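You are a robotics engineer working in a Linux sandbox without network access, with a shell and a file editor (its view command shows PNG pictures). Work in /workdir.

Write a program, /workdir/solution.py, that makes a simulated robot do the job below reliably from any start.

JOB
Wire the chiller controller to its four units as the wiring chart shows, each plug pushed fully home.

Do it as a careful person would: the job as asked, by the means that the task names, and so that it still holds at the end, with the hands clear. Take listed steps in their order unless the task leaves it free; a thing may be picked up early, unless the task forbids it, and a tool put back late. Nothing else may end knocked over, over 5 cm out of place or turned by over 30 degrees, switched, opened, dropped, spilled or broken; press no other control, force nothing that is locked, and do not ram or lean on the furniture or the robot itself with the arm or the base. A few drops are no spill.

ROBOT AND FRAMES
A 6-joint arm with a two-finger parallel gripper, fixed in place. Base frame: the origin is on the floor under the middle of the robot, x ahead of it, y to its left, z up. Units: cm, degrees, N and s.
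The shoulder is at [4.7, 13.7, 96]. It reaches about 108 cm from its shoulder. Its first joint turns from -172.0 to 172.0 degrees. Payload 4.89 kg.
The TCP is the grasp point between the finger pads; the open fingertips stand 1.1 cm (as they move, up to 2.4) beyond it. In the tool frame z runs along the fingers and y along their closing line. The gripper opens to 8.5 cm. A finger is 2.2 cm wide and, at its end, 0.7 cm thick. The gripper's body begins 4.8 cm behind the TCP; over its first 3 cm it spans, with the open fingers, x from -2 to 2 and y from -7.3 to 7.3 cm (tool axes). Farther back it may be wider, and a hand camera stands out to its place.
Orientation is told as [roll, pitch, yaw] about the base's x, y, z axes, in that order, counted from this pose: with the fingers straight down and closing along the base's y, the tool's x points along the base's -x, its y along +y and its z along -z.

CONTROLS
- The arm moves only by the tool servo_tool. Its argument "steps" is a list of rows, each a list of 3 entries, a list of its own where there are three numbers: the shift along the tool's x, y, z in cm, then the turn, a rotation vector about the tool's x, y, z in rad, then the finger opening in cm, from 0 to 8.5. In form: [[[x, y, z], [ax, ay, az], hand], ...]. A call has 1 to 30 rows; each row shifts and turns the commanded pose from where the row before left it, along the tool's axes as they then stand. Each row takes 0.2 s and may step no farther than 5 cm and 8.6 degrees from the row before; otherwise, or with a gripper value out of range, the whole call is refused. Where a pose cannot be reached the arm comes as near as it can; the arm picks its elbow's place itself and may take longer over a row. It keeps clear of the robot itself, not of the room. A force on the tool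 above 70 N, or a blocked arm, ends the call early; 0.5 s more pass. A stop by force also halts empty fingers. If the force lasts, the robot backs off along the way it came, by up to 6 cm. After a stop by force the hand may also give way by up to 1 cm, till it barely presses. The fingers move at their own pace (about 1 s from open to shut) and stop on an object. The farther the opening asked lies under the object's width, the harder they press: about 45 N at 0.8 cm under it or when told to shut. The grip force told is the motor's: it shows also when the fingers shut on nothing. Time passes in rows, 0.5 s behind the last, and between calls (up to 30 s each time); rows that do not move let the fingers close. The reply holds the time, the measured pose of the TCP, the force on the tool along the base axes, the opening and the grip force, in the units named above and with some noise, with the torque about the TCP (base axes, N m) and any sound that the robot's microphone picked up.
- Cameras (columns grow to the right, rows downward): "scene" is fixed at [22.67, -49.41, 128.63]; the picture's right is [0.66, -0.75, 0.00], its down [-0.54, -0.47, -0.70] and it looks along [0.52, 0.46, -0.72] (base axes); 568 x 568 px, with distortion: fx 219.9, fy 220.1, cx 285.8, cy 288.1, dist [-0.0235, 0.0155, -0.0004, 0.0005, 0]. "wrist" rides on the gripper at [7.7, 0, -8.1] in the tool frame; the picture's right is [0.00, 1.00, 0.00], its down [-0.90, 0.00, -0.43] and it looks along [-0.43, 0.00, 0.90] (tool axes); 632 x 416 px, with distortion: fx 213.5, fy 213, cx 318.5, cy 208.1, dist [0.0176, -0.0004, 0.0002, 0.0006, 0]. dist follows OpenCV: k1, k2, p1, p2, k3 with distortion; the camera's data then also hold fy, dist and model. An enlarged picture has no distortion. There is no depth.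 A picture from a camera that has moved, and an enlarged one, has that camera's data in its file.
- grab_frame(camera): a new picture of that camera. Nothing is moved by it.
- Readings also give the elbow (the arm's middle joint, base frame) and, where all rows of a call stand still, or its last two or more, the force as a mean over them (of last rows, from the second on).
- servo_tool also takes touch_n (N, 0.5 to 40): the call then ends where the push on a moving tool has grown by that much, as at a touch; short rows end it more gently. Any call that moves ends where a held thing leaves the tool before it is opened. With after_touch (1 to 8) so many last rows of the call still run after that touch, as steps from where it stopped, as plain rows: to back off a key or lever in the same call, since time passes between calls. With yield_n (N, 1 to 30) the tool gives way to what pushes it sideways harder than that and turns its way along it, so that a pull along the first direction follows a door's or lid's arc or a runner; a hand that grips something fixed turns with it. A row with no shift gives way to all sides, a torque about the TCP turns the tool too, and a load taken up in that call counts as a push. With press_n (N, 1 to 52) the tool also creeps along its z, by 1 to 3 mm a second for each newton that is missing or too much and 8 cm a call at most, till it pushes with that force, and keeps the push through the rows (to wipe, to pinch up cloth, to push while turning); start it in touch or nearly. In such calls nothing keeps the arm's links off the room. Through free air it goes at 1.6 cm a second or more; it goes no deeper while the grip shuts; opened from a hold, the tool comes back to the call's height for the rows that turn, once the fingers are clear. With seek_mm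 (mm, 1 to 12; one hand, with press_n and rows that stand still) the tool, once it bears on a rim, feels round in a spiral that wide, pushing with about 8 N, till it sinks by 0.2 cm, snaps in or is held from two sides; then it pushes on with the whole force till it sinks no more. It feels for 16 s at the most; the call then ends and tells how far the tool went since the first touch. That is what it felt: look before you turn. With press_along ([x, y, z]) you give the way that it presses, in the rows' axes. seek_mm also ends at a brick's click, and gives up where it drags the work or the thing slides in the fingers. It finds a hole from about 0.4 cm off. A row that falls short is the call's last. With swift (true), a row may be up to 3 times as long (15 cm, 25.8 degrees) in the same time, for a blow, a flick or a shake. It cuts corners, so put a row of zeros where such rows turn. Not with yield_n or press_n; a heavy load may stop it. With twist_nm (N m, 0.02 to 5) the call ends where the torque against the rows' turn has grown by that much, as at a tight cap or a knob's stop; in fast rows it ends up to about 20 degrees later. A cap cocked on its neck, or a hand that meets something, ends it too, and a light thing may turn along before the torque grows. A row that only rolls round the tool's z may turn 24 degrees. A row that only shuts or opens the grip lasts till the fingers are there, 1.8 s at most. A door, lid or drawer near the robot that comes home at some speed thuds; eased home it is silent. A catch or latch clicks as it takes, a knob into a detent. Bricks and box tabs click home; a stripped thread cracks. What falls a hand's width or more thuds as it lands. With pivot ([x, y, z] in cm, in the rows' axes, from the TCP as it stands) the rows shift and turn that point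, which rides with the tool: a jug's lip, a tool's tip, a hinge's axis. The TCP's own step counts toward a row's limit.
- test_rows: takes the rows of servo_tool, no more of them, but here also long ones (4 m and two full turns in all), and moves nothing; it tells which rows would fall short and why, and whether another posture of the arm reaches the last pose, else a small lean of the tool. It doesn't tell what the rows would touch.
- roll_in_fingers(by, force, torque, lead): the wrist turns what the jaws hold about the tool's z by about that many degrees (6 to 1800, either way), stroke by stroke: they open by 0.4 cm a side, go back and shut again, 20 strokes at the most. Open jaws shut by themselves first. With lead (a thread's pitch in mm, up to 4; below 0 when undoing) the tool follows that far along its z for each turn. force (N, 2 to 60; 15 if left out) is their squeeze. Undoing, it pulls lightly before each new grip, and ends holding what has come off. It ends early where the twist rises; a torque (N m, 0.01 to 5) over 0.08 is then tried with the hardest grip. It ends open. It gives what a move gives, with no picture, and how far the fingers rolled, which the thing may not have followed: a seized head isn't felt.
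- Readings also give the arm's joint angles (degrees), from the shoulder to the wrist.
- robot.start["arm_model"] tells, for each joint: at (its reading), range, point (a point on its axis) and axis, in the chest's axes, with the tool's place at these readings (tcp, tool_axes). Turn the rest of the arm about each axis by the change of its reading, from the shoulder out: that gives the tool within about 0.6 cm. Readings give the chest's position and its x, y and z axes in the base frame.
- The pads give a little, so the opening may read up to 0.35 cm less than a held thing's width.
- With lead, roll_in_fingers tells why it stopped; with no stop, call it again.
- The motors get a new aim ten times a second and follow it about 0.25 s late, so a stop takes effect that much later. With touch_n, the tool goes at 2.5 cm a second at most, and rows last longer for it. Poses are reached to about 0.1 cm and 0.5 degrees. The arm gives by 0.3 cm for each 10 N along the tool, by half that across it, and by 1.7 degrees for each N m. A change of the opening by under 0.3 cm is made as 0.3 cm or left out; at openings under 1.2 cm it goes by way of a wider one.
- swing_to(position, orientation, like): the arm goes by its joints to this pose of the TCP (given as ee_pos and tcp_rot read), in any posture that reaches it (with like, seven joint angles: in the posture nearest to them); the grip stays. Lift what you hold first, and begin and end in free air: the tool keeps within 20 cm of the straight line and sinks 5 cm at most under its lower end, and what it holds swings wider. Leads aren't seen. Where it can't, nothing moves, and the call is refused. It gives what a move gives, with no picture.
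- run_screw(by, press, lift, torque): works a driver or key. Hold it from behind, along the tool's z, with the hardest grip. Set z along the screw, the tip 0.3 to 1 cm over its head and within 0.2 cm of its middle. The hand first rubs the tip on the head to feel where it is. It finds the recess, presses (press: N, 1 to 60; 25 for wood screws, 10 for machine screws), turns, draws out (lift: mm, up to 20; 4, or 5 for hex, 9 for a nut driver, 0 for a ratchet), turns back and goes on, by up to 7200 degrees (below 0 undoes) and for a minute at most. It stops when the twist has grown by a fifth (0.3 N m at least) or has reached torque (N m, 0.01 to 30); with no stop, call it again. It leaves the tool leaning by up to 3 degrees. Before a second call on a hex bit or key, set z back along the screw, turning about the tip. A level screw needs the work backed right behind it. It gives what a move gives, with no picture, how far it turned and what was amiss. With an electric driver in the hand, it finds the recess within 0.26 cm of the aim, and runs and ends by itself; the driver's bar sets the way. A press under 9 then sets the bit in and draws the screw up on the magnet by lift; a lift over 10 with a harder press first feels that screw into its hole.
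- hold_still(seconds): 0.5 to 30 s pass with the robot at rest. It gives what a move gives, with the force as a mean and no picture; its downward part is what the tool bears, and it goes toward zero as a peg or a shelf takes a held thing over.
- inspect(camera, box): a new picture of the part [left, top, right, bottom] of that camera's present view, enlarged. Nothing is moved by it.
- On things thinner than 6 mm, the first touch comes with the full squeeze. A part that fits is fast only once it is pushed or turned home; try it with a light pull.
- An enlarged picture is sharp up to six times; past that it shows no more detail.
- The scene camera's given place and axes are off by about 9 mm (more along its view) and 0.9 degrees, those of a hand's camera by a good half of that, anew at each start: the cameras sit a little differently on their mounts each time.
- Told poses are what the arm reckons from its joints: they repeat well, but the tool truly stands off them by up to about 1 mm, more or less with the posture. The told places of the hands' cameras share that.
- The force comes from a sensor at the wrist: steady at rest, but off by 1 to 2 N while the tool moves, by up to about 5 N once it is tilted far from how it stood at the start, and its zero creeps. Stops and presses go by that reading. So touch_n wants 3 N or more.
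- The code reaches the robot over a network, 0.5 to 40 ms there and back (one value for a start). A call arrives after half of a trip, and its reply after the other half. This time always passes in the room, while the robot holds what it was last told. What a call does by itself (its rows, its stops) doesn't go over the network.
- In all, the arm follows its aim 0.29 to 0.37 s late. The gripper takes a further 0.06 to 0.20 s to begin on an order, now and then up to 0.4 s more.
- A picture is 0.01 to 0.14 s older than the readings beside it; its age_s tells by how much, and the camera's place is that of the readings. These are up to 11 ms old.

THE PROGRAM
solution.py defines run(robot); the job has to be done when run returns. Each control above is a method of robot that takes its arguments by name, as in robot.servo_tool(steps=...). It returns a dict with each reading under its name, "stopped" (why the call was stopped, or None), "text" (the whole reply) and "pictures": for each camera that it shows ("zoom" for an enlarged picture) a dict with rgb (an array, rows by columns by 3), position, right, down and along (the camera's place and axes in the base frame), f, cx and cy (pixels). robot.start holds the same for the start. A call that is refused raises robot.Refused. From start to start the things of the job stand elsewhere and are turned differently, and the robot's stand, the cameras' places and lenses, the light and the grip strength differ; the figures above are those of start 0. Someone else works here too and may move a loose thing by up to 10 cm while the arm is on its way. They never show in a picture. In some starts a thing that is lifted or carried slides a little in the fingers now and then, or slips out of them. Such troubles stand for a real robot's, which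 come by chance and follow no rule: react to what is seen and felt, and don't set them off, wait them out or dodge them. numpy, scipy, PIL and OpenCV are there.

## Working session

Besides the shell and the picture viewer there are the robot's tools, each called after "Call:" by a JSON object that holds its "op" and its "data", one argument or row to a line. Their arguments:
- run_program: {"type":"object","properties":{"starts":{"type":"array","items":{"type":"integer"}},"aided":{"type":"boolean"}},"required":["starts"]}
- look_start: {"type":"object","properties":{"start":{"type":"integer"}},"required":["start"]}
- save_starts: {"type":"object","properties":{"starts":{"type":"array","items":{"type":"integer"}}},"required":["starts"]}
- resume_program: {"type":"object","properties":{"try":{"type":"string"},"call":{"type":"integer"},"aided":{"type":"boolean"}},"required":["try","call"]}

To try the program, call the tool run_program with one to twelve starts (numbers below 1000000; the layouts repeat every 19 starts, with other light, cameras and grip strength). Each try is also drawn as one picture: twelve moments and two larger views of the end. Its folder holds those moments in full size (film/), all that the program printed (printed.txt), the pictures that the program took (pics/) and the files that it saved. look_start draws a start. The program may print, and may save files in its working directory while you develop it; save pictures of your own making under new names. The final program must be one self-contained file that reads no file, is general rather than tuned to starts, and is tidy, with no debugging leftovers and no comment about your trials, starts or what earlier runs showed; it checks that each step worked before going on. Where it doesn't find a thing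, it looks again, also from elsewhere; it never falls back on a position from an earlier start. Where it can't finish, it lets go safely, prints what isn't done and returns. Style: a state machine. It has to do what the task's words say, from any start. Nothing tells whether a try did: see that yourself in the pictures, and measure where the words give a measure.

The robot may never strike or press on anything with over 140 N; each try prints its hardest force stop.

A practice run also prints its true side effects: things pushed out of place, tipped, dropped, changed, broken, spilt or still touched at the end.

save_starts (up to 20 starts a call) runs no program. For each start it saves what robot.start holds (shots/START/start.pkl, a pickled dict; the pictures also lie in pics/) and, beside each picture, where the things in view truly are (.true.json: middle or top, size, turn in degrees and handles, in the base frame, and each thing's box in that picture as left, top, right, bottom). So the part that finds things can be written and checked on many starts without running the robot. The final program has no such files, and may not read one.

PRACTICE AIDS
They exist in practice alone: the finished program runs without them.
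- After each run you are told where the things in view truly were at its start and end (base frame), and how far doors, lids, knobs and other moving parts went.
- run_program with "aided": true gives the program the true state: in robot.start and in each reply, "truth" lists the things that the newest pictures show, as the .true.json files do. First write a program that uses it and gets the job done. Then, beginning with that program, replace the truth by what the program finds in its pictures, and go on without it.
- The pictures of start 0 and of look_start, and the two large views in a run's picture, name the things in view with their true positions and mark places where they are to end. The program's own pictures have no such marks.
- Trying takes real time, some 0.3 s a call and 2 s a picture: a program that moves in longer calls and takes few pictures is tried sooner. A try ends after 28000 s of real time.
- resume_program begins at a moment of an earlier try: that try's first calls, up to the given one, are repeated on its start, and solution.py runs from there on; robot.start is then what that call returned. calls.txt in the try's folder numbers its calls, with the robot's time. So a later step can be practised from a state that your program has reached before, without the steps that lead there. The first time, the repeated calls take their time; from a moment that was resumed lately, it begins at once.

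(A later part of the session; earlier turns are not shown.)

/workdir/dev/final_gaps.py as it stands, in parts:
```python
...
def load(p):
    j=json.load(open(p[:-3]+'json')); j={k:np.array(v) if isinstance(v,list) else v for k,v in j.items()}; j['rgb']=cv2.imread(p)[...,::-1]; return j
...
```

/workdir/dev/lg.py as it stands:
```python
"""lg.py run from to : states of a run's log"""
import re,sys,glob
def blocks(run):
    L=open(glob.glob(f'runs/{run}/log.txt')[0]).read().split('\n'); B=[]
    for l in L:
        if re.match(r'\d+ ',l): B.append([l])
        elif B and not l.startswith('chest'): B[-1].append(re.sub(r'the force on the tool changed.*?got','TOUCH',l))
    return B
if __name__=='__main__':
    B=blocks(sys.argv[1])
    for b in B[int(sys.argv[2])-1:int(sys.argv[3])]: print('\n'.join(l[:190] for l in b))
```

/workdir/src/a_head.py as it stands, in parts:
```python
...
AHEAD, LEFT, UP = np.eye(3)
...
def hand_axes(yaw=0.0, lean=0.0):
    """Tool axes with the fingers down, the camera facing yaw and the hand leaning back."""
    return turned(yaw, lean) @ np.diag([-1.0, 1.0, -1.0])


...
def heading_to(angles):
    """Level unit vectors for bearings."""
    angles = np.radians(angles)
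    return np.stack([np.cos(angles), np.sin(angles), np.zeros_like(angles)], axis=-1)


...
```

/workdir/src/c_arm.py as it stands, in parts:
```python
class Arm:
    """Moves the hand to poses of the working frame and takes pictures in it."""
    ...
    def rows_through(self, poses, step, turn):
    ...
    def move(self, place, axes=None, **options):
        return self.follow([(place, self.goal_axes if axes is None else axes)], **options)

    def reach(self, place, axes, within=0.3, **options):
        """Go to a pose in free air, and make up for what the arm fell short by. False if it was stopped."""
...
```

```bash
cd /workdir && cat > dev/rounds.py <<'EOF'
import sys,glob,json,numpy as np
for r in sys.argv[1:]:
    r=glob.glob('runs/*'+r)[-1]
    L=[l.split() for l in open(r+'/calls.txt') if l[0].isdigit()]
    ev=[];t0=0
    for n,t,_,k in L:
        t=float(t)
        if k=='inspect':
            f=json.load(open(f'{r}/pics/{int(n):03d}_zoom.json'))['f'] if glob.glob(f'{r}/pics/{int(n):03d}_zoom.json') else 0
            ev.append('P')
        else: ev.append(f'{t-t0:.1f}')
        t0=t
    s=' '.join(ev[47:])
    import re
    rounds=re.split(r'(?:P (?:[\d.]+ ){1,2}){5}P ',s)
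    print(r)
    for x in rounds[1:-1]:
        if x.count('P')<2: print('   no socket:',x)
        elif x.count('P')>2: print('   other:',x)
EOF
python3 dev/rounds.py 019_start114 021_start132 start5008 start5009 start5010 start5012 start5016 start5000 start5005 start5006 start5011
```

```text
runs/019_start114
   no socket: 2.3 1.9 P 1.9 2.5 1.9 11.2 11.5 11.9 11.6 11.2 10.6 2.1 1.5 7.2 2.4 
   no socket: 2.3 1.9 P 1.9 2.5 1.9 11.6 11.3 11.3 7.9 11.0 2.2 2.0 1.5 8.3 2.5 
   no socket: 3.6 1.9 P 1.9 2.5 1.9 11.1 11.5 11.2 2.0 7.0 2.3 1.7 2.7 
   no socket: 4.8 1.9 P 1.9 2.5 1.7 11.2 12.1 11.7 7.0 11.0 1.5 2.1 1.4 8.3 2.5 
   no socket: 3.4 1.9 P 1.9 2.5 1.8 7.4 1.3 6.4 2.1 1.7 7.0 2.4 
runs/021_start132
   no socket: 2.3 1.8 P 1.9 2.4 1.9 11.2 11.0 11.5 11.3 11.2 6.6 2.1 1.7 7.2 2.3 
   no socket: 2.2 1.8 P 1.9 2.7 2.0 11.7 10.8 11.6 11.5 11.3 9.0 1.8 1.6 6.9 2.9 
   no socket: 3.0 1.8 P 1.9 2.4 1.8 2.0 1.4 1.9 1.8 6.2 2.5 
   no socket: 2.7 1.9 P 1.9 2.4 1.8 7.8 1.4 1.9 1.8 4.5 2.0 
   no socket: 3.4 1.9 P 1.9 2.4 1.8 3.5 1.6 1.6 1.9 4.8 2.8 
runs/024_start5008
   no socket: 2.3 1.8 P 1.8 2.6 1.8 11.4 11.0 11.6 11.3 11.1 8.0 2.0 1.6 7.1 2.7 
   no socket: 2.1 1.8 P 1.8 2.5 1.6 11.2 11.7 11.7 9.4 0.9 4.7 2.0 1.4 2.8 
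   no socket: 2.2 1.8 P 1.8 2.4 1.8 11.3 10.8 11.5 11.3 10.8 3.2 2.0 1.5 7.1 2.6 
   no socket: 3.3 1.8 P 1.8 2.5 1.8 11.2 11.6 11.6 11.4 11.2 10.9 1.8 2.0 1.6 7.1 2.7 
runs/024_start5009
   no socket: 2.4 1.9 P 1.9 2.5 1.9 11.5 11.1 11.7 11.5 11.1 8.1 2.2 1.5 7.1 2.5 
   no socket: 2.2 1.9 P 1.9 2.6 1.9 11.1 11.7 1.5 11.4 11.5 10.9 2.7 1.9 1.6 6.9 2.4 
   no socket: 2.2 1.9 P 1.9 2.5 1.9 11.5 10.7 11.8 11.8 11.3 11.5 6.7 2.3 1.7 7.2 3.1 
   no socket: 2.4 1.9 P 1.8 2.6 1.9 11.3 11.8 11.9 11.9 11.4 11.4 7.1 2.3 1.7 7.2 2.2 
   no socket: 2.2 1.9 P 1.9 2.6 1.9 10.9 11.6 11.4 11.4 11.2 1.9 2.1 1.7 7.2 2.2 
runs/025_start5010
   no socket: 2.1 1.9 P 1.9 2.5 1.8 11.4 11.2 11.9 11.5 11.2 10.2 2.0 1.5 7.1 2.7 
   no socket: 2.2 1.9 P 1.8 2.7 1.9 11.5 11.4 11.4 11.3 11.5 2.9 1.8 1.5 7.1 3.4 
   no socket: 3.8 1.9 1.7 2.7 1.9 11.3 10.9 11.6 11.6 11.4 11.0 2.6 2.0 1.7 7.2 2.8 
   no socket: 2.6 1.9 P 1.9 2.6 1.7 1.4 7.0 2.2 
   no socket: 2.4 1.8 P 1.8 2.5 1.8 7.8 5.5 1.8 1.4 6.9 4.9 
runs/025_start5012
   no socket: 2.2 1.8 P 1.8 2.5 1.8 11.4 11.1 11.9 11.6 11.2 10.9 1.4 2.2 1.6 7.1 2.6 
   no socket: 3.1 1.9 1.6 2.5 1.8 3.5 1.6 6.7 2.7 
   no socket: 3.8 1.8 P 1.9 2.4 1.6 11.2 11.4 11.8 11.5 11.3 11.6 1.9 1.5 6.8 3.1 
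   no socket: 2.1 1.8 P 1.8 2.5 1.8 11.0 11.5 11.2 11.3 11.3 1.7 2.2 1.4 6.9 3.1 
   no socket: 2.4 1.8 P 1.8 2.5 1.6 11.0 11.0 11.8 11.5 11.2 6.9 2.0 1.6 7.2 2.4 
   no socket: 2.3 1.8 P 1.9 2.4 1.8 11.0 11.2 11.8 11.8 11.6 11.2 11.1 2.1 2.0 1.6 6.9 2.2 
   no socket: 2.6 1.9 P 1.8 2.4 1.8 11.3 11.8 3.0 11.5 11.3 11.0 8.0 2.2 1.6 7.0 2.0 
runs/025_start5016
   no socket: 2.3 1.9 P 1.9 2.7 1.9 11.6 11.2 11.9 11.6 11.3 10.7 2.3 1.7 7.2 2.5 
   no socket: 2.2 1.9 P 2.0 2.5 1.9 11.3 11.6 11.4 8.2 11.0 2.2 2.1 1.5 8.1 2.6 
   no socket: 3.7 1.9 P 1.9 2.5 1.9 11.1 11.5 11.3 2.0 7.0 2.1 1.7 2.7 
   no socket: 4.9 1.9 P 2.0 2.5 1.9 11.3 11.9 11.5 7.1 11.1 1.4 2.1 1.7 8.2 2.5 
   no socket: 3.2 1.9 P 1.9 2.5 1.9 7.3 1.3 6.6 2.1 1.7 7.0 2.5 
runs/024_start5000
   no socket: 2.1 1.9 P 1.9 2.7 1.9 11.8 10.6 11.9 11.3 11.1 7.7 2.1 1.5 7.2 2.7 
   no socket: 3.7 1.9 1.8 2.5 1.8 11.8 11.5 11.6 11.5 11.1 2.1 1.6 7.2 2.1 
   no socket: 3.9 1.9 P 1.9 2.5 1.9 11.3 12.1 11.4 11.4 11.0 4.1 2.3 1.7 7.1 2.1 
runs/024_start5005
   no socket: 2.2 1.8 P 1.9 2.5 1.7 11.4 11.0 11.7 11.3 11.0 5.9 2.3 1.6 7.0 2.3 
   no socket: 2.1 1.9 P 1.8 2.5 2.0 11.2 11.5 1.5 11.4 11.6 11.1 1.9 2.1 1.7 7.2 2.1 
   no socket: 2.4 1.9 P 1.9 2.7 1.9 11.6 11.7 3.5 11.9 11.5 11.1 8.9 2.1 1.5 7.2 2.1 
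runs/024_start5006
   no socket: 2.2 1.8 P 1.8 2.5 1.8 11.2 10.9 11.8 11.5 11.0 9.9 2.3 1.6 7.1 2.6 
   no socket: 2.3 1.8 P 1.8 2.5 1.6 11.1 11.4 1.4 11.5 11.4 11.6 8.8 1.9 1.6 7.0 3.2 
   no socket: 2.4 1.8 P 1.7 2.5 1.6 11.0 11.4 1.7 11.2 11.1 8.7 2.1 1.8 6.9 3.0 
runs/025_start5011
   no socket: 2.6 1.9 P 1.9 2.4 1.9 11.4 11.2 11.8 11.5 11.0 7.7 2.1 1.7 7.1 2.5 
   no socket: 2.2 1.9 P 1.8 2.5 1.9 11.1 11.4 1.4 11.9 11.2 10.9 7.4 2.3 1.6 7.1 3.3 
   no socket: 3.6 1.8 1.8 2.5 1.8 3.6 1.7 6.7 2.9 
```

```bash
cd /workdir && grep -n -B14 -A22 "snagging" runs/019_start114/log.txt | cut -c1-200; grep -n -B10 -A14 "snagging" runs/019_start115/log.txt | cut -c1-200; grep -h -i "thud" runs/01[6-9]_*/log.txt runs/023_*/log.txt | cut -c1-160 | sort | uniq -c | sort -rn | head -20
```

```text
220-79 survey call 312 t 812.4
221-80 choose call 320 t 820.6
222-   loose b(-8.9,31.6,0.84|-6,0) g(-9.3,-0.6,0.84|56,-0) g(-19.8,1.1,0.84|109,-0) b(-7.5,46.1,0.84|20,-1)
223-   -> g(-9.3,-0.6,0.84|56,-0) [-0.  -2.2  3. ] None course [[-7, -26], [-23, -10], [-2, -2]]
224-81 study call 320 t 820.6
225-   rest g(-9.3,-0.6,0.83|56,-0) conf 1.00 roll -1 err [-0.05 -0.03 -0.09] yaw -0 tilt 90
226-    g(-9.3,-0.6,0.83|56,-0) {'front': 0.9, 'lean': 20, 'twist': 0, 'floor': 0.55, 'opening': 3.2}
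227-82 pick_up call 324 t 827.5
228-   fit g(-9.3,-0.6,0.86|56,1) conf 0.90 d [0.01 0.01 0.03] [ 0.5 -1.   0.2] err [-0.05 -0.02 -0.07] yaw -0 tilt 90
229-   fit g(-9.2,-0.6,0.84|56,-0) conf 0.93 d [ 0.05 -0.01 -0.02] [ 0.2  0.6 -0.1] err [-0.01  0.02 -0.08] yaw -0 tilt 90
230-   width 1.6 40.7 F [ 0.11 -0.11  1.05] off [-0.01  0.   -0.  ]
231-83 hoist call 330 t 839.1
232-   ! 331 stopped in row 18: the force on the tool changed by as much as was asked; the commanded pose now lies on the row's line, as far along as the tool got None [0.6, -2.1, -2.1]
233-   width 1.6 40.5 F [ 1.94 -0.88 -2.98] off [-0.03 -0.01  0.04]
234:   SETBACK the leads keep snagging
235-   F [ 1.94 -0.88 -2.98] off [-0.03 -0.01  0.04]
236-84 give_up_plug call 332 t 847.8
237-85 lay_down call 333 t 854.2
238-86 rise call 335 t 858.0
239-87 survey call 336 t 865.0
240-88 choose call 344 t 873.6
241-   loose g(-14.5,5.4,0.84|49,-0) b(-8.8,31.6,0.84|-6,0) g(-20.6,6.8,0.84|134,-0) b(-7.5,46.1,0.84|21,-1)
242-   -> g(-14.5,5.4,0.84|49,-0) [-0.  -2.2  3. ] None course [[-7, -26], [-23, -10], [-2, -2]]
243-89 study call 344 t 873.6
244-   rest g(-14.4,5.4,0.88|49,-1) conf 0.97 roll -1 err [-0.11 -0.04 -0.04] yaw -0 tilt 89
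245-    g(-14.4,5.4,0.88|49,-1) {'front': 0.9, 'lean': 20, 'twist': 0, 'floor': 0.2, 'opening': 3.2}
246-90 pick_up call 348 t 880.7
247-   fit g(-14.4,5.5,0.91|49,-0) conf 0.94 d [0.01 0.01 0.03] [ 0.9 -1.1  0.3] err [-0.11 -0.03 -0.01] yaw 0 tilt 89
248-   fit g(-14.4,5.5,0.90|49,-1) conf 1.00 d [ 0.07 -0.02 -0.01] [-0.1  0.7 -0.3] err [-0.05  0.01 -0.02] yaw 0 tilt 89
249-   width 1.6 40.6 F [-0.09 -0.46  0.54] off [0.03 0.04 0.01]
250-91 hoist call 354 t 892.1
251-   F [-1.05 -1.15 -1.1 ] off [ 0.   -0.07  0.09]
252-92 lay_out call 356 t 913.9
253-   F [ 0.01 -0.91 -0.36] off [-0.18 -0.09  0.07]
254-93 aim call 360 t 957.8
255-   fit g(-4.3,-2.4,3.02|0,0) conf 0.77 d [ 0.12 -0.09 -0.05] [-0.3 -0.1 -0. ] err [ 0.05  0.01 -0.11] yaw 0 tilt 90
256-   socket seen [-0.    0.    0.01]
44-23 study call 111 t 284.6
45-   rest y(-2.2,16.9,0.87|29,0) conf 1.00 roll -1 err [-0.04 -0.19 -0.  ] yaw -0 tilt 90
46-    y(-2.2,16.9,0.87|29,0) {'front': 0.9, 'lean': 27, 'twist': 0, 'floor': 0.2, 'opening': 3.2}
47-24 pick_up call 116 t 293.5
48-   fit y(-2.1,16.9,0.88|29,1) conf 0.70 d [ 0.01 -0.    0.01] [ 0.4 -1.1  0.4] err [-0.04 -0.19  0.  ] yaw 0 tilt 90
49-   fit y(-2.1,16.9,0.87|29,0) conf 1.00 d [ 0.07 -0.05 -0.01] [ 0.4  0.8 -0.4] err [ 0.05 -0.2  -0.  ] yaw 0 tilt 90
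50-   width 1.6 34.9 F [-1.49 -0.04 -0.85] off [-0.05 -0.02  0.07]
51-25 hoist call 122 t 304.3
52-   ! 123 stopped in row 4: the force on the tool changed by as much as was asked; the commanded pose now lies on the row's line, as far along as the tool got None [-4.2, 0.5, 2.8]
53-   width 1.6 34.6 F [-1.56 -0.18 -0.34] off [-0.02 -0.01 -0.05]
54:   SETBACK the leads keep snagging
55-   F [-1.56 -0.18 -0.34] off [-0.02 -0.01 -0.05]
56-26 give_up_plug call 124 t 307.4
57-   ! 125 stopped in row 1: the force on the tool changed by as much as was asked; the commanded pose now lies on the row's line, as far along as the tool got None [-0.4, 0.4, -1.4]
58-   ! 126 stopped in row 1: the force on the tool changed by as much as was asked; the commanded pose now lies on the row's line, as far along as the tool got None [-0.6, 0.5, -0.6]
59-27 lay_down call 127 t 312.2
60-28 rise call 129 t 315.9
61-29 survey call 130 t 323.1
62-30 choose call 138 t 331.8
63-   loose y(0.6,11.6,0.84|29,-0) b(-7.8,23.1,0.84|-14,0) y(-6.7,14.2,0.84|28,0) r(-3.9,-26.2,0.84|-34,-0) g(-15.4,-31.1,0.84|-58,0) r(-7.3,-31.2,0.84|-34,0) b(-9.7,36.0,0.84|13,-0) g(-24.9,0.5,0.84|
64-   -> y(-6.7,14.2,0.84|28,0) [0.  6.6 3. ] None course [[-7, -6], [-24, 9], [-2, 7]]
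65-31 study call 138 t 331.8
66-   rest y(-6.6,14.2,0.91|28,-0) conf 1.00 roll -1 err [-0.02 -0.15  0.04] yaw -0 tilt 90
67-    y(-6.6,14.2,0.91|28,-0) {'front': 0.9, 'lean': 20, 'twist': 0, 'floor': 0.2, 'opening': 3.2}
68-32 pick_up call 142 t 339.3
      1    ! 152 None thud [-0.7, -0.7, 0.2]
      1    ! 127 None thud [-0.4, -1.5, -1.0]
      1    ! 126 None thud [-1.0, -0.2, 0.4]
      1    ! 101 None thud [-1.2, 1.6, -2.1]
      1    ! 101 None thud [-1.0, -0.4, 1.0]
      1    ! 101 None thud [-0.8, -0.7, -0.3]
      1    ! 101 None thud [-0.1, -1.1, 1.1]
      1    ! 100 None thud [-0.2, -0.9, 0.7]
```

```bash
cd /workdir && python3 dev/cyc.py 019_start114 | cut -c1-220; echo; awk '/^(3[0-9]|4[0-9]|5[0-9]) /{p=1} /^60 /{p=0} p' runs/019_start114/log.txt | grep -v "gap " | cut -c1-210 | tail -62; echo; for f in $(grep -l thud runs/01[6-9]_*/log.txt runs/023_*/log.txt); do echo $f $(awk '/^[0-9]+ [a-z_]+ call/{s=$2} /thud/{printf "%s ", s}' $f); done
```

```text
== 019_start114 15 cycles
   5 b(-7.0,-3.1|12,0)>aside{-7,31 -29,38 -7,46}
   13 g(-6.8,3.5|-11,0)>aside{-25,1 -29,-22 -9,-10}
   21 g(-6.6,-0.3|66,-0)>aside{-25,1 -29,-22 -9,-10}
   29 g(-22.2,-0.3|108,-0)>aside{-25,1 -29,-22 -9,-10}
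   37 y(-7.2,17.3|-17,0)>S7{-26,-14 -24,9 -2,7}
   48 y(-25.2,-9.5|-101,-1)>S-18 w1.67
   58 r(-7.4,-25.9|16,0)>S-7{-7,23 -21,5 -2,-7}
   69 r(-7.7,18.0|46,0)>S18
   79 g(-9.3,-0.6|56,-0)>S-2{-7,-26 -23,-10 -2,-2} g20/0/0.55/3.2 hoist:TOUCH !the leads keep snagging GIVE_UP_PLUG
   87 g(-14.5,5.4|49,-0)>S-2{-7,-26 -23,-10 -2,-2}
   98 g(-7.5,-23.2|-29,0)>S-30 aim[0.73 [0.03, -0.08, -0.07] [-0.2, -0.2, 0.1]]
   108 b(-8.8,31.6|-6,0)>S2{-7,26 -23,10 -2,2}
   119 b(-7.3,25.9|39,0)>S30
   129 b(-7.2,26.0|39,-0)>aside

31 study call 134 t 334.8
   rest g(-22.1,-0.4,0.89|108,-0) conf 0.97 roll -1 err [-0.05 -0.07  0.06] yaw -0 tilt 90
    g(-22.1,-0.4,0.89|108,-0) {'front': 0.9, 'lean': 20, 'twist': 0, 'floor': 0.2, 'opening': 3.2}
32 pick_up call 138 t 341.5
   fit g(-22.1,-0.3,0.88|108,1) conf 0.92 d [ 0.01 -0.01 -0.01] [ 0.6 -1.1  0.5] err [-0.05 -0.06  0.05] yaw 0 tilt 90
   fit g(-22.1,-0.3,0.86|108,0) conf 1.00 d [ 0.04 -0.03 -0.02] [ 0.1  0.7 -0.4] err [-0.03 -0.01  0.03] yaw -0 tilt 90
   width 1.6 40.5 F [-0.69 -0.16  1.43] off [ 0.01 -0.02  0.02]
33 hoist call 144 t 354.4
   F [-1.34 -0.63 -1.2 ] off [ 0.16 -0.21 -0.11]
34 lay_out call 146 t 377.7
   F [-0.12 -0.76  0.  ] off [2.47 8.8  9.75]
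35 lay_down call 150 t 408.9
   ! 152 None thud [-0.7, -0.7, 0.2]
36 rise call 152 t 412.4
37 survey call 153 t 420.7
38 choose call 161 t 429.4
   loose y(-5.4,23.1,0.84|-17,0) r(-9.1,-20.1,0.84|18,0) r(-7.4,-25.9,0.84|16,0) y(-7.2,17.3,0.84|-17,0) b(-8.8,31.6,0.84|-6,0) g(-21.9,-0.0,0.84|125,0) g(-9.4,-0.7,0.84|55,0) b(-7.5,46.1,0.84|21,-1)
   -> y(-7.2,17.3,0.84|-17,0) [0.  6.6 3. ] None course [[-26, -14], [-24, 9], [-2, 7]]
39 study call 161 t 429.4
   rest y(-7.1,17.4,0.92|-17,-0) conf 1.00 roll 1 err [-0.12  0.07  0.09] yaw 0 tilt 90
    y(-7.1,17.4,0.92|-17,-0) {'front': 0.9, 'lean': 20, 'twist': 0, 'floor': 0.2, 'opening': 3.2}
40 pick_up call 165 t 435.5
   fit y(-7.1,17.4,0.91|-16,-1) conf 0.99 d [-0.01 -0.   -0.  ] [-0.1  0.7  0.3] err [-0.13  0.07  0.09] yaw 1 tilt 90
   fit y(-7.1,17.4,0.90|-17,-1) conf 1.00 d [ 0.01 -0.01 -0.01] [-0.8  0.2 -0.1] err [-0.12  0.06  0.08] yaw 0 tilt 90
   width 1.6 40.5 F [ 0.04 -0.42 -0.52] off [0.07 0.04 0.01]
41 hoist call 171 t 445.9
   F [-1.29 -1.2  -0.46] off [-0.06  0.06 -0.05]
42 lay_out call 173 t 468.6
   F [-0.23 -0.18 -0.29] off [-0.06  0.01 -0.06]
43 aim call 177 t 514.4
   fit y(-4.2,6.5,2.89|-0,1) conf 0.82 d [ 0.08 -0.1  -0.06] [-0.3 -1.1 -0.1] err [ 0.   -0.02 -0.04] yaw -0 tilt 91
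   socket seen [-0.   -0.01  0.01]
44 enter call 178 t 514.4
45 push_home call 180 t 518.4
   ! 186 None snap [-9.5, 8.0, -0.1]
46 release call 191 t 535.1
47 rise call 193 t 539.1
48 survey call 194 t 544.2
49 choose call 202 t 552.8
   loose r(-7.4,-26.0,0.84|16,0) r(-9.1,-20.2,0.84|18,0) b(-8.8,31.6,0.84|-5,0) g(-9.3,-0.6,0.84|56,0) g(-21.9,0.1,0.84|125,-0) y(-25.2,-9.5,0.84|-101,-1) b(-7.5,46.1,0.84|20,-1)
   -> y(-25.2,-9.5,0.84|-101,-1) [  0.06 -17.98   3.  ] None course None
50 study call 202 t 552.8
   rest y(-25.2,-9.5,0.85|-101,1) conf 1.00 roll -5 err [-0.08 -0.01  0.02] yaw 139 tilt 90
    y(-25.2,-9.5,0.85|-101,1) {'front': 0.9, 'lean': 20, 'twist': 0, 'floor': 0.2, 'opening': 3.2}
51 pick_up call 206 t 559.4
   fit y(-25.2,-9.5,0.84|-101,1) conf 0.90 d [-0.    0.   -0.01] [-0.8  0.3 -0.1] err [-0.08 -0.    0.02] yaw 139 tilt 90
   fit y(-25.2,-9.5,0.84|-101,0) conf 0.89 d [-0.01 -0.   -0.  ] [-1.4  0.4 -0.3] err [-0.08  0.01  0.02] yaw 139 tilt 90
   width 1.67 40.6 F [-0.11 -0.12 -0.62] off [-0.    0.02 -0.  ]
52 carry call 212 t 572.3
   F [ 0.14 -0.44 -0.09] off [-0.05 -0.02 -0.1 ]
53 aim call 214 t 587.8
   fit y(-4.3,-18.1,2.85|-1,-0) conf 0.86 d [-0.03 -0.09 -0.05] [ 0.1  0.3 -0.7] err [ 0.03  0.06 -0.07] yaw 177 tilt 90
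   socket seen [0.   0.01 0.01]
54 enter call 215 t 587.8
55 push_home call 217 t 591.9
   ! 223 None snap [-9.6, 8.0, 0.8]
56 release call 228 t 608.6
57 rise call 230 t 612.4
58 survey call 231 t 617.5
59 choose call 239 t 625.8
   loose r(-7.4,-25.9,0.84|16,0) r(-9.1,-20.1,0.84|18,0) g(-9.4,-0.6,0.84|56,0) b(-8.9,31.6,0.84|-6,0) g(-21.9,0.0,0.84|125,-0) b(-7.5,46.1,0.84|20,-1)
   -> r(-7.4,-25.9,0.84|16,0) [ 0.  -6.6  3. ] None course [[-7, 23], [-21, 5], [-2, -7]]

runs/016_start0/log.txt lay_down
runs/017_start11/log.txt lay_down
runs/018_start106/log.txt lay_down
runs/018_start107/log.txt lay_down
runs/019_start114/log.txt lay_down lay_down lay_down
runs/023_start144/log.txt lay_down
```

```bash
cd /workdir && python3 - <<'EOF'
import re,glob,numpy as np
for f in sorted(glob.glob('runs/01[6-9]_*/log.txt')+glob.glob('runs/02[13]_*/log.txt')):
    t=open(f).read(); st=None; ch=None; gr=None
    lines=t.split('\n')
    for i,l in enumerate(lines):
        m=re.match(r'(\d+) (\w+) call (\d+)',l)
        if m: st=m.groups()
        if l.startswith('   -> '): ch=l
        m=re.match(r'   F \[.*\] off \[(.*)\]',l)
        if m:
            o=np.array(m.group(1).split(),float)
            if np.linalg.norm(o)>0.8: print(f[5:-8],st,o,ch[6:],'THUD' if 'thud' in ' '.join(lines[i:i+5]) else '')
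        if 'thud' in l and '021' not in f: print('      thud',f[5:-8],st)
EOF
grep -n "def follow" -A14 src/c_arm.py | head -5; python3 - <<'EOF'
import pickle
s=pickle.load(open('/workdir/shots/0/start.pkl','rb')); print(s.keys()); print(s['arm_model'])
EOF
```

```text
016_start0 ('18', 'lay_out', '94') [1.88 9.24 7.41] g(-6.7,3.6,0.84|-11,0) None g(-9.1,-10.0,0.85|30,0) course [[-25, 1], [-29, -22], [-9, -10]] 
016_start0 ('26', 'lay_out', '121') [-3.11  5.35 24.46] r(-7.4,-25.8,0.84|16,0) None r(-11.4,-31.3,0.85|-40,-0) course [[-21, -38], [-29, -16], [-11, -31]] THUD
      thud 016_start0 ('27', 'lay_down', '125')
017_start11 ('18', 'lay_out', '94') [ 14.47 -19.3   19.39] g(-4.9,6.8,0.84|-16,0) None g(-25.0,-3.8,0.85|80,0) course [[-9, -38], [-29, -26], [-25, -4]] THUD
      thud 017_start11 ('19', 'lay_down', '99')
018_start106 ('18', 'lay_out', '94') [ 14.26 -19.07  19.35] g(-4.8,6.8,0.84|-16,0) None g(-25.0,-3.8,0.85|80,0) course [[-9, -38], [-29, -26], [-25, -4]] THUD
      thud 018_start106 ('19', 'lay_down', '99')
018_start107 ('18', 'lay_out', '95') [-11.4   -6.36  21.61] g(-3.9,5.7,0.84|-12,0) None g(-9.1,-10.0,0.85|30,0) course [[-25, 1], [-29, -22], [-9, -10]] THUD
      thud 018_start107 ('19', 'lay_down', '99')
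019_start114 ('18', 'lay_out', '94') [1.96 9.16 7.22] g(-6.8,3.5,0.84|-11,0) None g(-9.1,-10.0,0.85|30,0) course [[-25, 1], [-29, -22], [-9, -10]] THUD
      thud 019_start114 ('19', 'lay_down', '98')
019_start114 ('26', 'lay_out', '121') [-0.41  2.83 22.14] g(-6.6,-0.3,0.84|66,-0) None g(-9.1,-10.0,0.85|30,0) course [[-25, 1], [-29, -22], [-9, -10]] THUD
      thud 019_start114 ('27', 'lay_down', '124')
019_start114 ('34', 'lay_out', '146') [2.47 8.8  9.75] g(-22.2,-0.3,0.84|108,-0) None g(-9.1,-10.0,0.85|30,0) course [[-25, 1], [-29, -22], [-9, -10]] THUD
      thud 019_start114 ('35', 'lay_down', '150')
021_start133 ('18', 'lay_out', '94') [1.92 9.22 7.17] g(-6.6,3.6,0.84|-12,0) None g(-9.1,-10.0,0.85|30,0) course [[-25, 1], [-29, -22], [-9, -10]] THUD
021_start133 ('26', 'lay_out', '121') [-0.37  3.53 22.8 ] g(-6.7,0.0,0.84|65,-0) None g(-9.1,-10.0,0.85|30,0) course [[-25, 1], [-29, -22], [-9, -10]] THUD
021_start133 ('34', 'lay_out', '146') [2.45 8.41 9.25] g(-21.6,0.2,0.84|110,-0) None g(-9.1,-10.0,0.85|30,0) course [[-25, 1], [-29, -22], [-9, -10]] THUD
023_start144 ('18', 'lay_out', '94') [ 14.34 -19.15  19.43] g(-4.7,6.8,0.84|-16,0) None g(-25.0,-3.8,0.85|80,0) course [[-9, -38], [-29, -26], [-25, -4]] THUD
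      thud 023_start144 ('19', 'lay_down', '99')
70:    def follow(self, poses, step=4.0, turn=7.0, rest=2, **options):
71-        """Go through the poses in straight lines. False if the move was stopped."""
72-        rows = self.rows_through(poses, step, turn)
73-        per_call = 30 - rest
74-        for first in range(0, len(rows), per_call):
dict_keys(['stopped', 'text', 'clock', 'ee_pos', 'tcp_rot', 'force', 'ft_torque', 'width', 'gripper_force', 'joint angles', 'elbow', 'chest position', 'chest axes', 'pictures', 'arm_model'])
{'at': [5.25, 1.18, 0.0, 104.58, 105.58, 89.85, 5.39], 'range': [[-170.0, 170.0], [-95.0, 112.0], [0.0, 0.0], [2.0, 164.0], [-66.0, 273.0], [-170.0, 170.0], [-175.0, 175.0]], 'point': [[6.0, 0.0, 0.0], [4.74, 13.74, 0.0], [4.74, 13.74, 0.0], [6.81, 0.78, 42.49], [44.38, 4.23, 31.85], [43.21, 16.87, 31.85], [53.14, 17.81, 21.82]], 'axis': [[0.0, 0.0, 1.0], [-0.0914, 0.9958, 0.0], [0.0, 0.0, 0.0], [-0.0914, 0.9958, 0.0], [0.0914, -0.9958, 0.0], [-0.9958, -0.0914, 0.003], [-0.0032, 0.0023, -1.0]], 'slides': [False, False, False, False, False, False, False], 'tcp': [53.09, 17.84, 7.61], 'tool_axes': [[-1.0, 0.0024, 0.0032], [0.0024, 1.0, 0.0023], [-0.0032, 0.0023, -1.0]]}
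```

```bash
cd /workdir && cat src/a_head.py src/b_view.py src/c_arm.py > solution.py && cat >> solution.py <<'EOF'


import re
np.set_printoptions(precision=1, suppress=True)
def run(robot):
    arm = Arm(robot); out = open('scan.txt', 'w')
    print('base', arm.base)
    for az in (-25, -60):
        for lean in (65, 50, 35, 20, 10):
            line = []
            for z in (126, 116, 106, 96, 86):
                axes = hand_axes(az, lean); start = heading_to(az) * 68 + z * UP
                arm.reach(start, axes)
                poses = [(heading_to(az) * r + z * UP, axes) for r in np.arange(66, 18, -2.0)]
                rows = [row for row, _, _ in arm.rows_through(poses, 2.01, 7)]
                t = robot.test_rows(steps=rows)['text']
                print(az, lean, z, t, file=out)
                m = re.search(r'[Rr]ows? (\d+)', t)
                line.append(f'{z}:{68 - 2 * int(m.group(1)) if m else None}')
            print(az, lean, ' '.join(line))
            arm.reach(heading_to(az) * 68 + 126 * UP, axes)
    axes = hand_axes(-25, 65)
    arm.reach(heading_to(-25) * 60 + 104 * UP, axes)
    for r in (45, 36, 30, 45, 60):
        arm.move(heading_to(-25) * r + 104 * UP, step=1.0, touch_n=6)
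        print(r, 'off', arm.place - arm.goal, arm.reading['stopped'], '|', arm.reading['text'][:700].replace('\n', ' / '))
EOF
```

```text
(no output)
```

Call:
{"op": "run_program", "data": {
  "starts": [0],
  "aided": true
}}

```text
start 0: the program ran to its end; ended at 147 s after 116 calls; force stops 0; side effects: none; picture: runs/026_start0/film.png
truly, at the start (base frame, cm): red lead middle [27.8, -38.6, 74.3]; red plug middle [40.5, -42.1, 74.8], turned -119.0 degrees; red plug middle [37.6, -47.4, 74.8], turned -119.0 degrees; blue lead middle [41.8, -26.9, 74.3]; blue plug middle [54.0, -31.5, 74.8], turned -124.0 degrees; blue plug middle [50.7, -36.5, 74.8], turned -124.0 degrees; yellow lead middle [65.1, -4.3, 74.3]; yellow plug middle [73.7, -14.1, 74.8], turned -152.0 degrees; yellow plug middle [68.4, -17.0, 74.8], turned -152.0 degrees; green lead middle [54.2, -14.8, 74.3]; green plug middle [63.9, -23.6, 74.8], turned -145.0 degrees; green plug middle [58.9, -27.0, 74.8], turned -145.0 degrees
truly, at the end (base frame, cm): red lead middle [27.8, -38.6, 74.3]; red plug middle [40.5, -42.1, 74.8], turned -119.0 degrees; red plug middle [37.6, -47.4, 74.8], turned -119.0 degrees; blue lead middle [41.8, -26.9, 74.3]; blue plug middle [54.0, -31.5, 74.8], turned -124.0 degrees; blue plug middle [50.7, -36.5, 74.8], turned -124.0 degrees; yellow plug middle [73.7, -14.1, 74.8], turned -152.0 degrees; yellow plug middle [68.4, -17.0, 74.8], turned -152.0 degrees; green lead middle [54.2, -14.8, 74.3]; green plug middle [63.9, -23.6, 74.8], turned -145.0 degrees; green plug middle [58.9, -27.0, 74.8], turned -145.0 degrees; wiring chart middle [78.3, -48.7, 87.3], turned -132.0 degrees
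1.7, 136.7] / out of reach, approached as far as the arm can: row 12 (row 12: the arm would meet the robot's body; short by 0.4 cm and 0.0 degrees) / joints allow a turn about the tool's z of: [190.0, -150.0] / chest position: [0.01, -0.01, 96.01] / chest axes: [[1.0, 0.0, 0.0], [0.0, 1.0, 0.0], [0.0, 0.0, 1.0]]
36 off [11.8 -5.6 -0.1] None | clock: 132.0 / ee_pos: [44.46, -20.8, 103.9] / tcp_rot: [-0.2, -65.1, -25.0] / force: [0.7, -2.9, -0.8] / ft_torque: [0.01, -0.07, 0.11] / width: 8.51 / gripper_force: 0.0 / joint angles: [-69.5, -16.8, 0.0, 158.9, 199.2, 50.8, -22.4] / elbow: [2.43, 11.7, 136.7] / out of reach, approached as far as the arm can: row 1 (row 1: the arm would meet the robot's body; short by 1.0 cm and 0.0 degrees) / joints allow a turn about the tool's z of: [190.0, -150.0] / chest position: [0.01, -0.01, 96.01] / chest axes: [[1.0, 0.0, 0.0], [0.0, 1.0, 0.0], [0.0, 0.0, 1.0]]
30 off [17.3 -8.1 -0.1] None | clock: 132.9 / ee_pos: [44.46, -20.8, 103.9] / tcp_rot: [-0.2, -65.0, -25.0] / force: [1.0, -3.0, -0.9] / ft_torque: [0.0, -0.07, 0.1] / width: 8.51 / gripper_force: 0.1 / joint angles: [-69.5, -16.7, 0.0, 158.9, 199.2, 50.8, -22.4] / elbow: [2.43, 11.7, 136.7] / out of reach, approached as far as the arm can: row 1 (row 1: the arm would meet the robot's body; short by 1.0 cm and 0.0 degrees) / joints allow a turn about the tool's z of: [190.0, -150.0] / chest position: [0.01, -0.01, 96.01] / chest axes: [[1.0, 0.0, 0.0], [0.0, 1.0, 0.0], [0.0, 0.0, 1.0]]
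45 off [17.3 -8.  -0.2] None | clock: 140.0 / ee_pos: [58.07, -27.05, 103.8] / tcp_rot: [-0.3, -65.0, -24.9] / force: [-0.3, -2.5, -0.9] / mean force: [0.04, -2.34, -0.91] / ft_torque: [-0.02, -0.13, 0.1] / width: 8.51 / gripper_force: 0.0 / joint angles: [-50.1, 10.7, 0.0, 135.5, 209.1, 67.6, -11.2] / elbow: [11.6, -5.61, 137.82] / joints allow a turn about the tool's z of: [180.0, -160.0] / chest position: [0.01, -0.01, 96.01] / chest axes: [[1.0, 0.0, 0.0], [0.0, 1.0, 0.0], [0.0, 0.0, 1.0]]
60 off [17.4 -8.1 -0.2] None | clock: 147.1 / ee_pos: [71.74, -33.47, 103.76] / tcp_rot: [-0.3, -65.0, -24.8] / force: [0.3, -2.2, -1.4] / mean force: [0.26, -2.35, -1.31] / ft_torque: [-0.08, -0.16, 0.06] / width: 8.51 / gripper_force: 0.0 / joint angles: [-42.7, 26.8, 0.0, 110.7, 201.4, 74.2, -7.8] / elbow: [20.6, -12.5, 133.91] / joints allow a turn about the tool's z of: [180.0, -160.0] / chest position: [0.01, -0.01, 96.01] / chest axes: [[1.0, 0.0, 0.0], [0.0, 1.0, 0.0], [0.0, 0.0, 1.0]]
```

```bash
cd /workdir && cp dev/final_candidate_1.py solution.py; cut -c1-420 runs/026_start0/scan.txt | sed -n '1,5p;8p;13p;18p;20p;25p'
```

```text
-25 65 126 would fall short: row 14, 15, 16, 17, 18, 19, 20, 21, 22, 23, 24 (row 14: the arm can't take that pose from this posture; short by 0.8 cm and 0.0 degrees; no clear posture reaches the last pose from here)
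-25 65 116 would fall short: row 14, 15, 16, 17, 18, 19, 20, 21, 22, 23, 24 (row 14: the arm can't take that pose from this posture; short by 0.8 cm and 0.0 degrees; no clear posture reaches the last pose from here)
-25 65 106 would fall short: row 11, 12, 13, 14, 15, 16, 17, 18, 19, 20, 21, 22, 23, 24 (row 11: the arm would meet the robot's body; short by 1.6 cm and 0.0 degrees; no clear posture reaches the last pose from here)
-25 65 96 would fall short: row 9, 10, 11, 12, 13, 14, 15, 16, 17, 18, 19, 20, 21, 22, 23, 24 (row 9: the arm would meet the robot's body; short by 0.9 cm and 0.0 degrees; no clear posture reaches the last pose from here)
-25 65 86 would fall short: row 8, 9, 10, 11, 12, 13, 14, 15, 16, 17, 18, 19, 20, 21, 22, 23, 24 (row 8: the arm would meet the robot's body; short by 0.5 cm and 0.0 degrees; no clear posture reaches the last pose from here)
-25 50 106 would fall short: row 16, 17, 18, 19, 20, 21, 22, 23, 24 (row 16: the arm can't take that pose from this posture; short by 1.5 cm and 0.0 degrees; no clear posture reaches the last pose from here)
-25 35 106 would fall short: row 18, 19, 20, 21, 22, 23, 24 (row 18: the arm can't take that pose from this posture; short by 0.5 cm and 0.0 degrees; no clear posture reaches the last pose from here)
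-25 20 106 would fall short: row 21, 22, 23, 24 (row 21: the arm can't take that pose from this posture; short by 0.8 cm and 0.0 degrees; no clear posture reaches the last pose from here; it does with the tool turned by [-9.0, 28.0, -7.0] degrees about the base axes)
-25 20 86 would fall short: row 15, 16, 17, 18, 19, 20, 21, 22, 23, 24 (row 15: the arm would meet the robot's body; short by 0.4 cm and 0.0 degrees; no clear posture reaches the last pose from here)
-25 10 86 would fall short: row 18, 19, 20, 21, 22, 23, 24 (row 18: the arm would meet the robot's body; short by 0.6 cm and 0.0 degrees; no clear posture reaches the last pose from here; it does with the tool turned by [13.0, 27.0, 0.0] degrees about the base axes)
```

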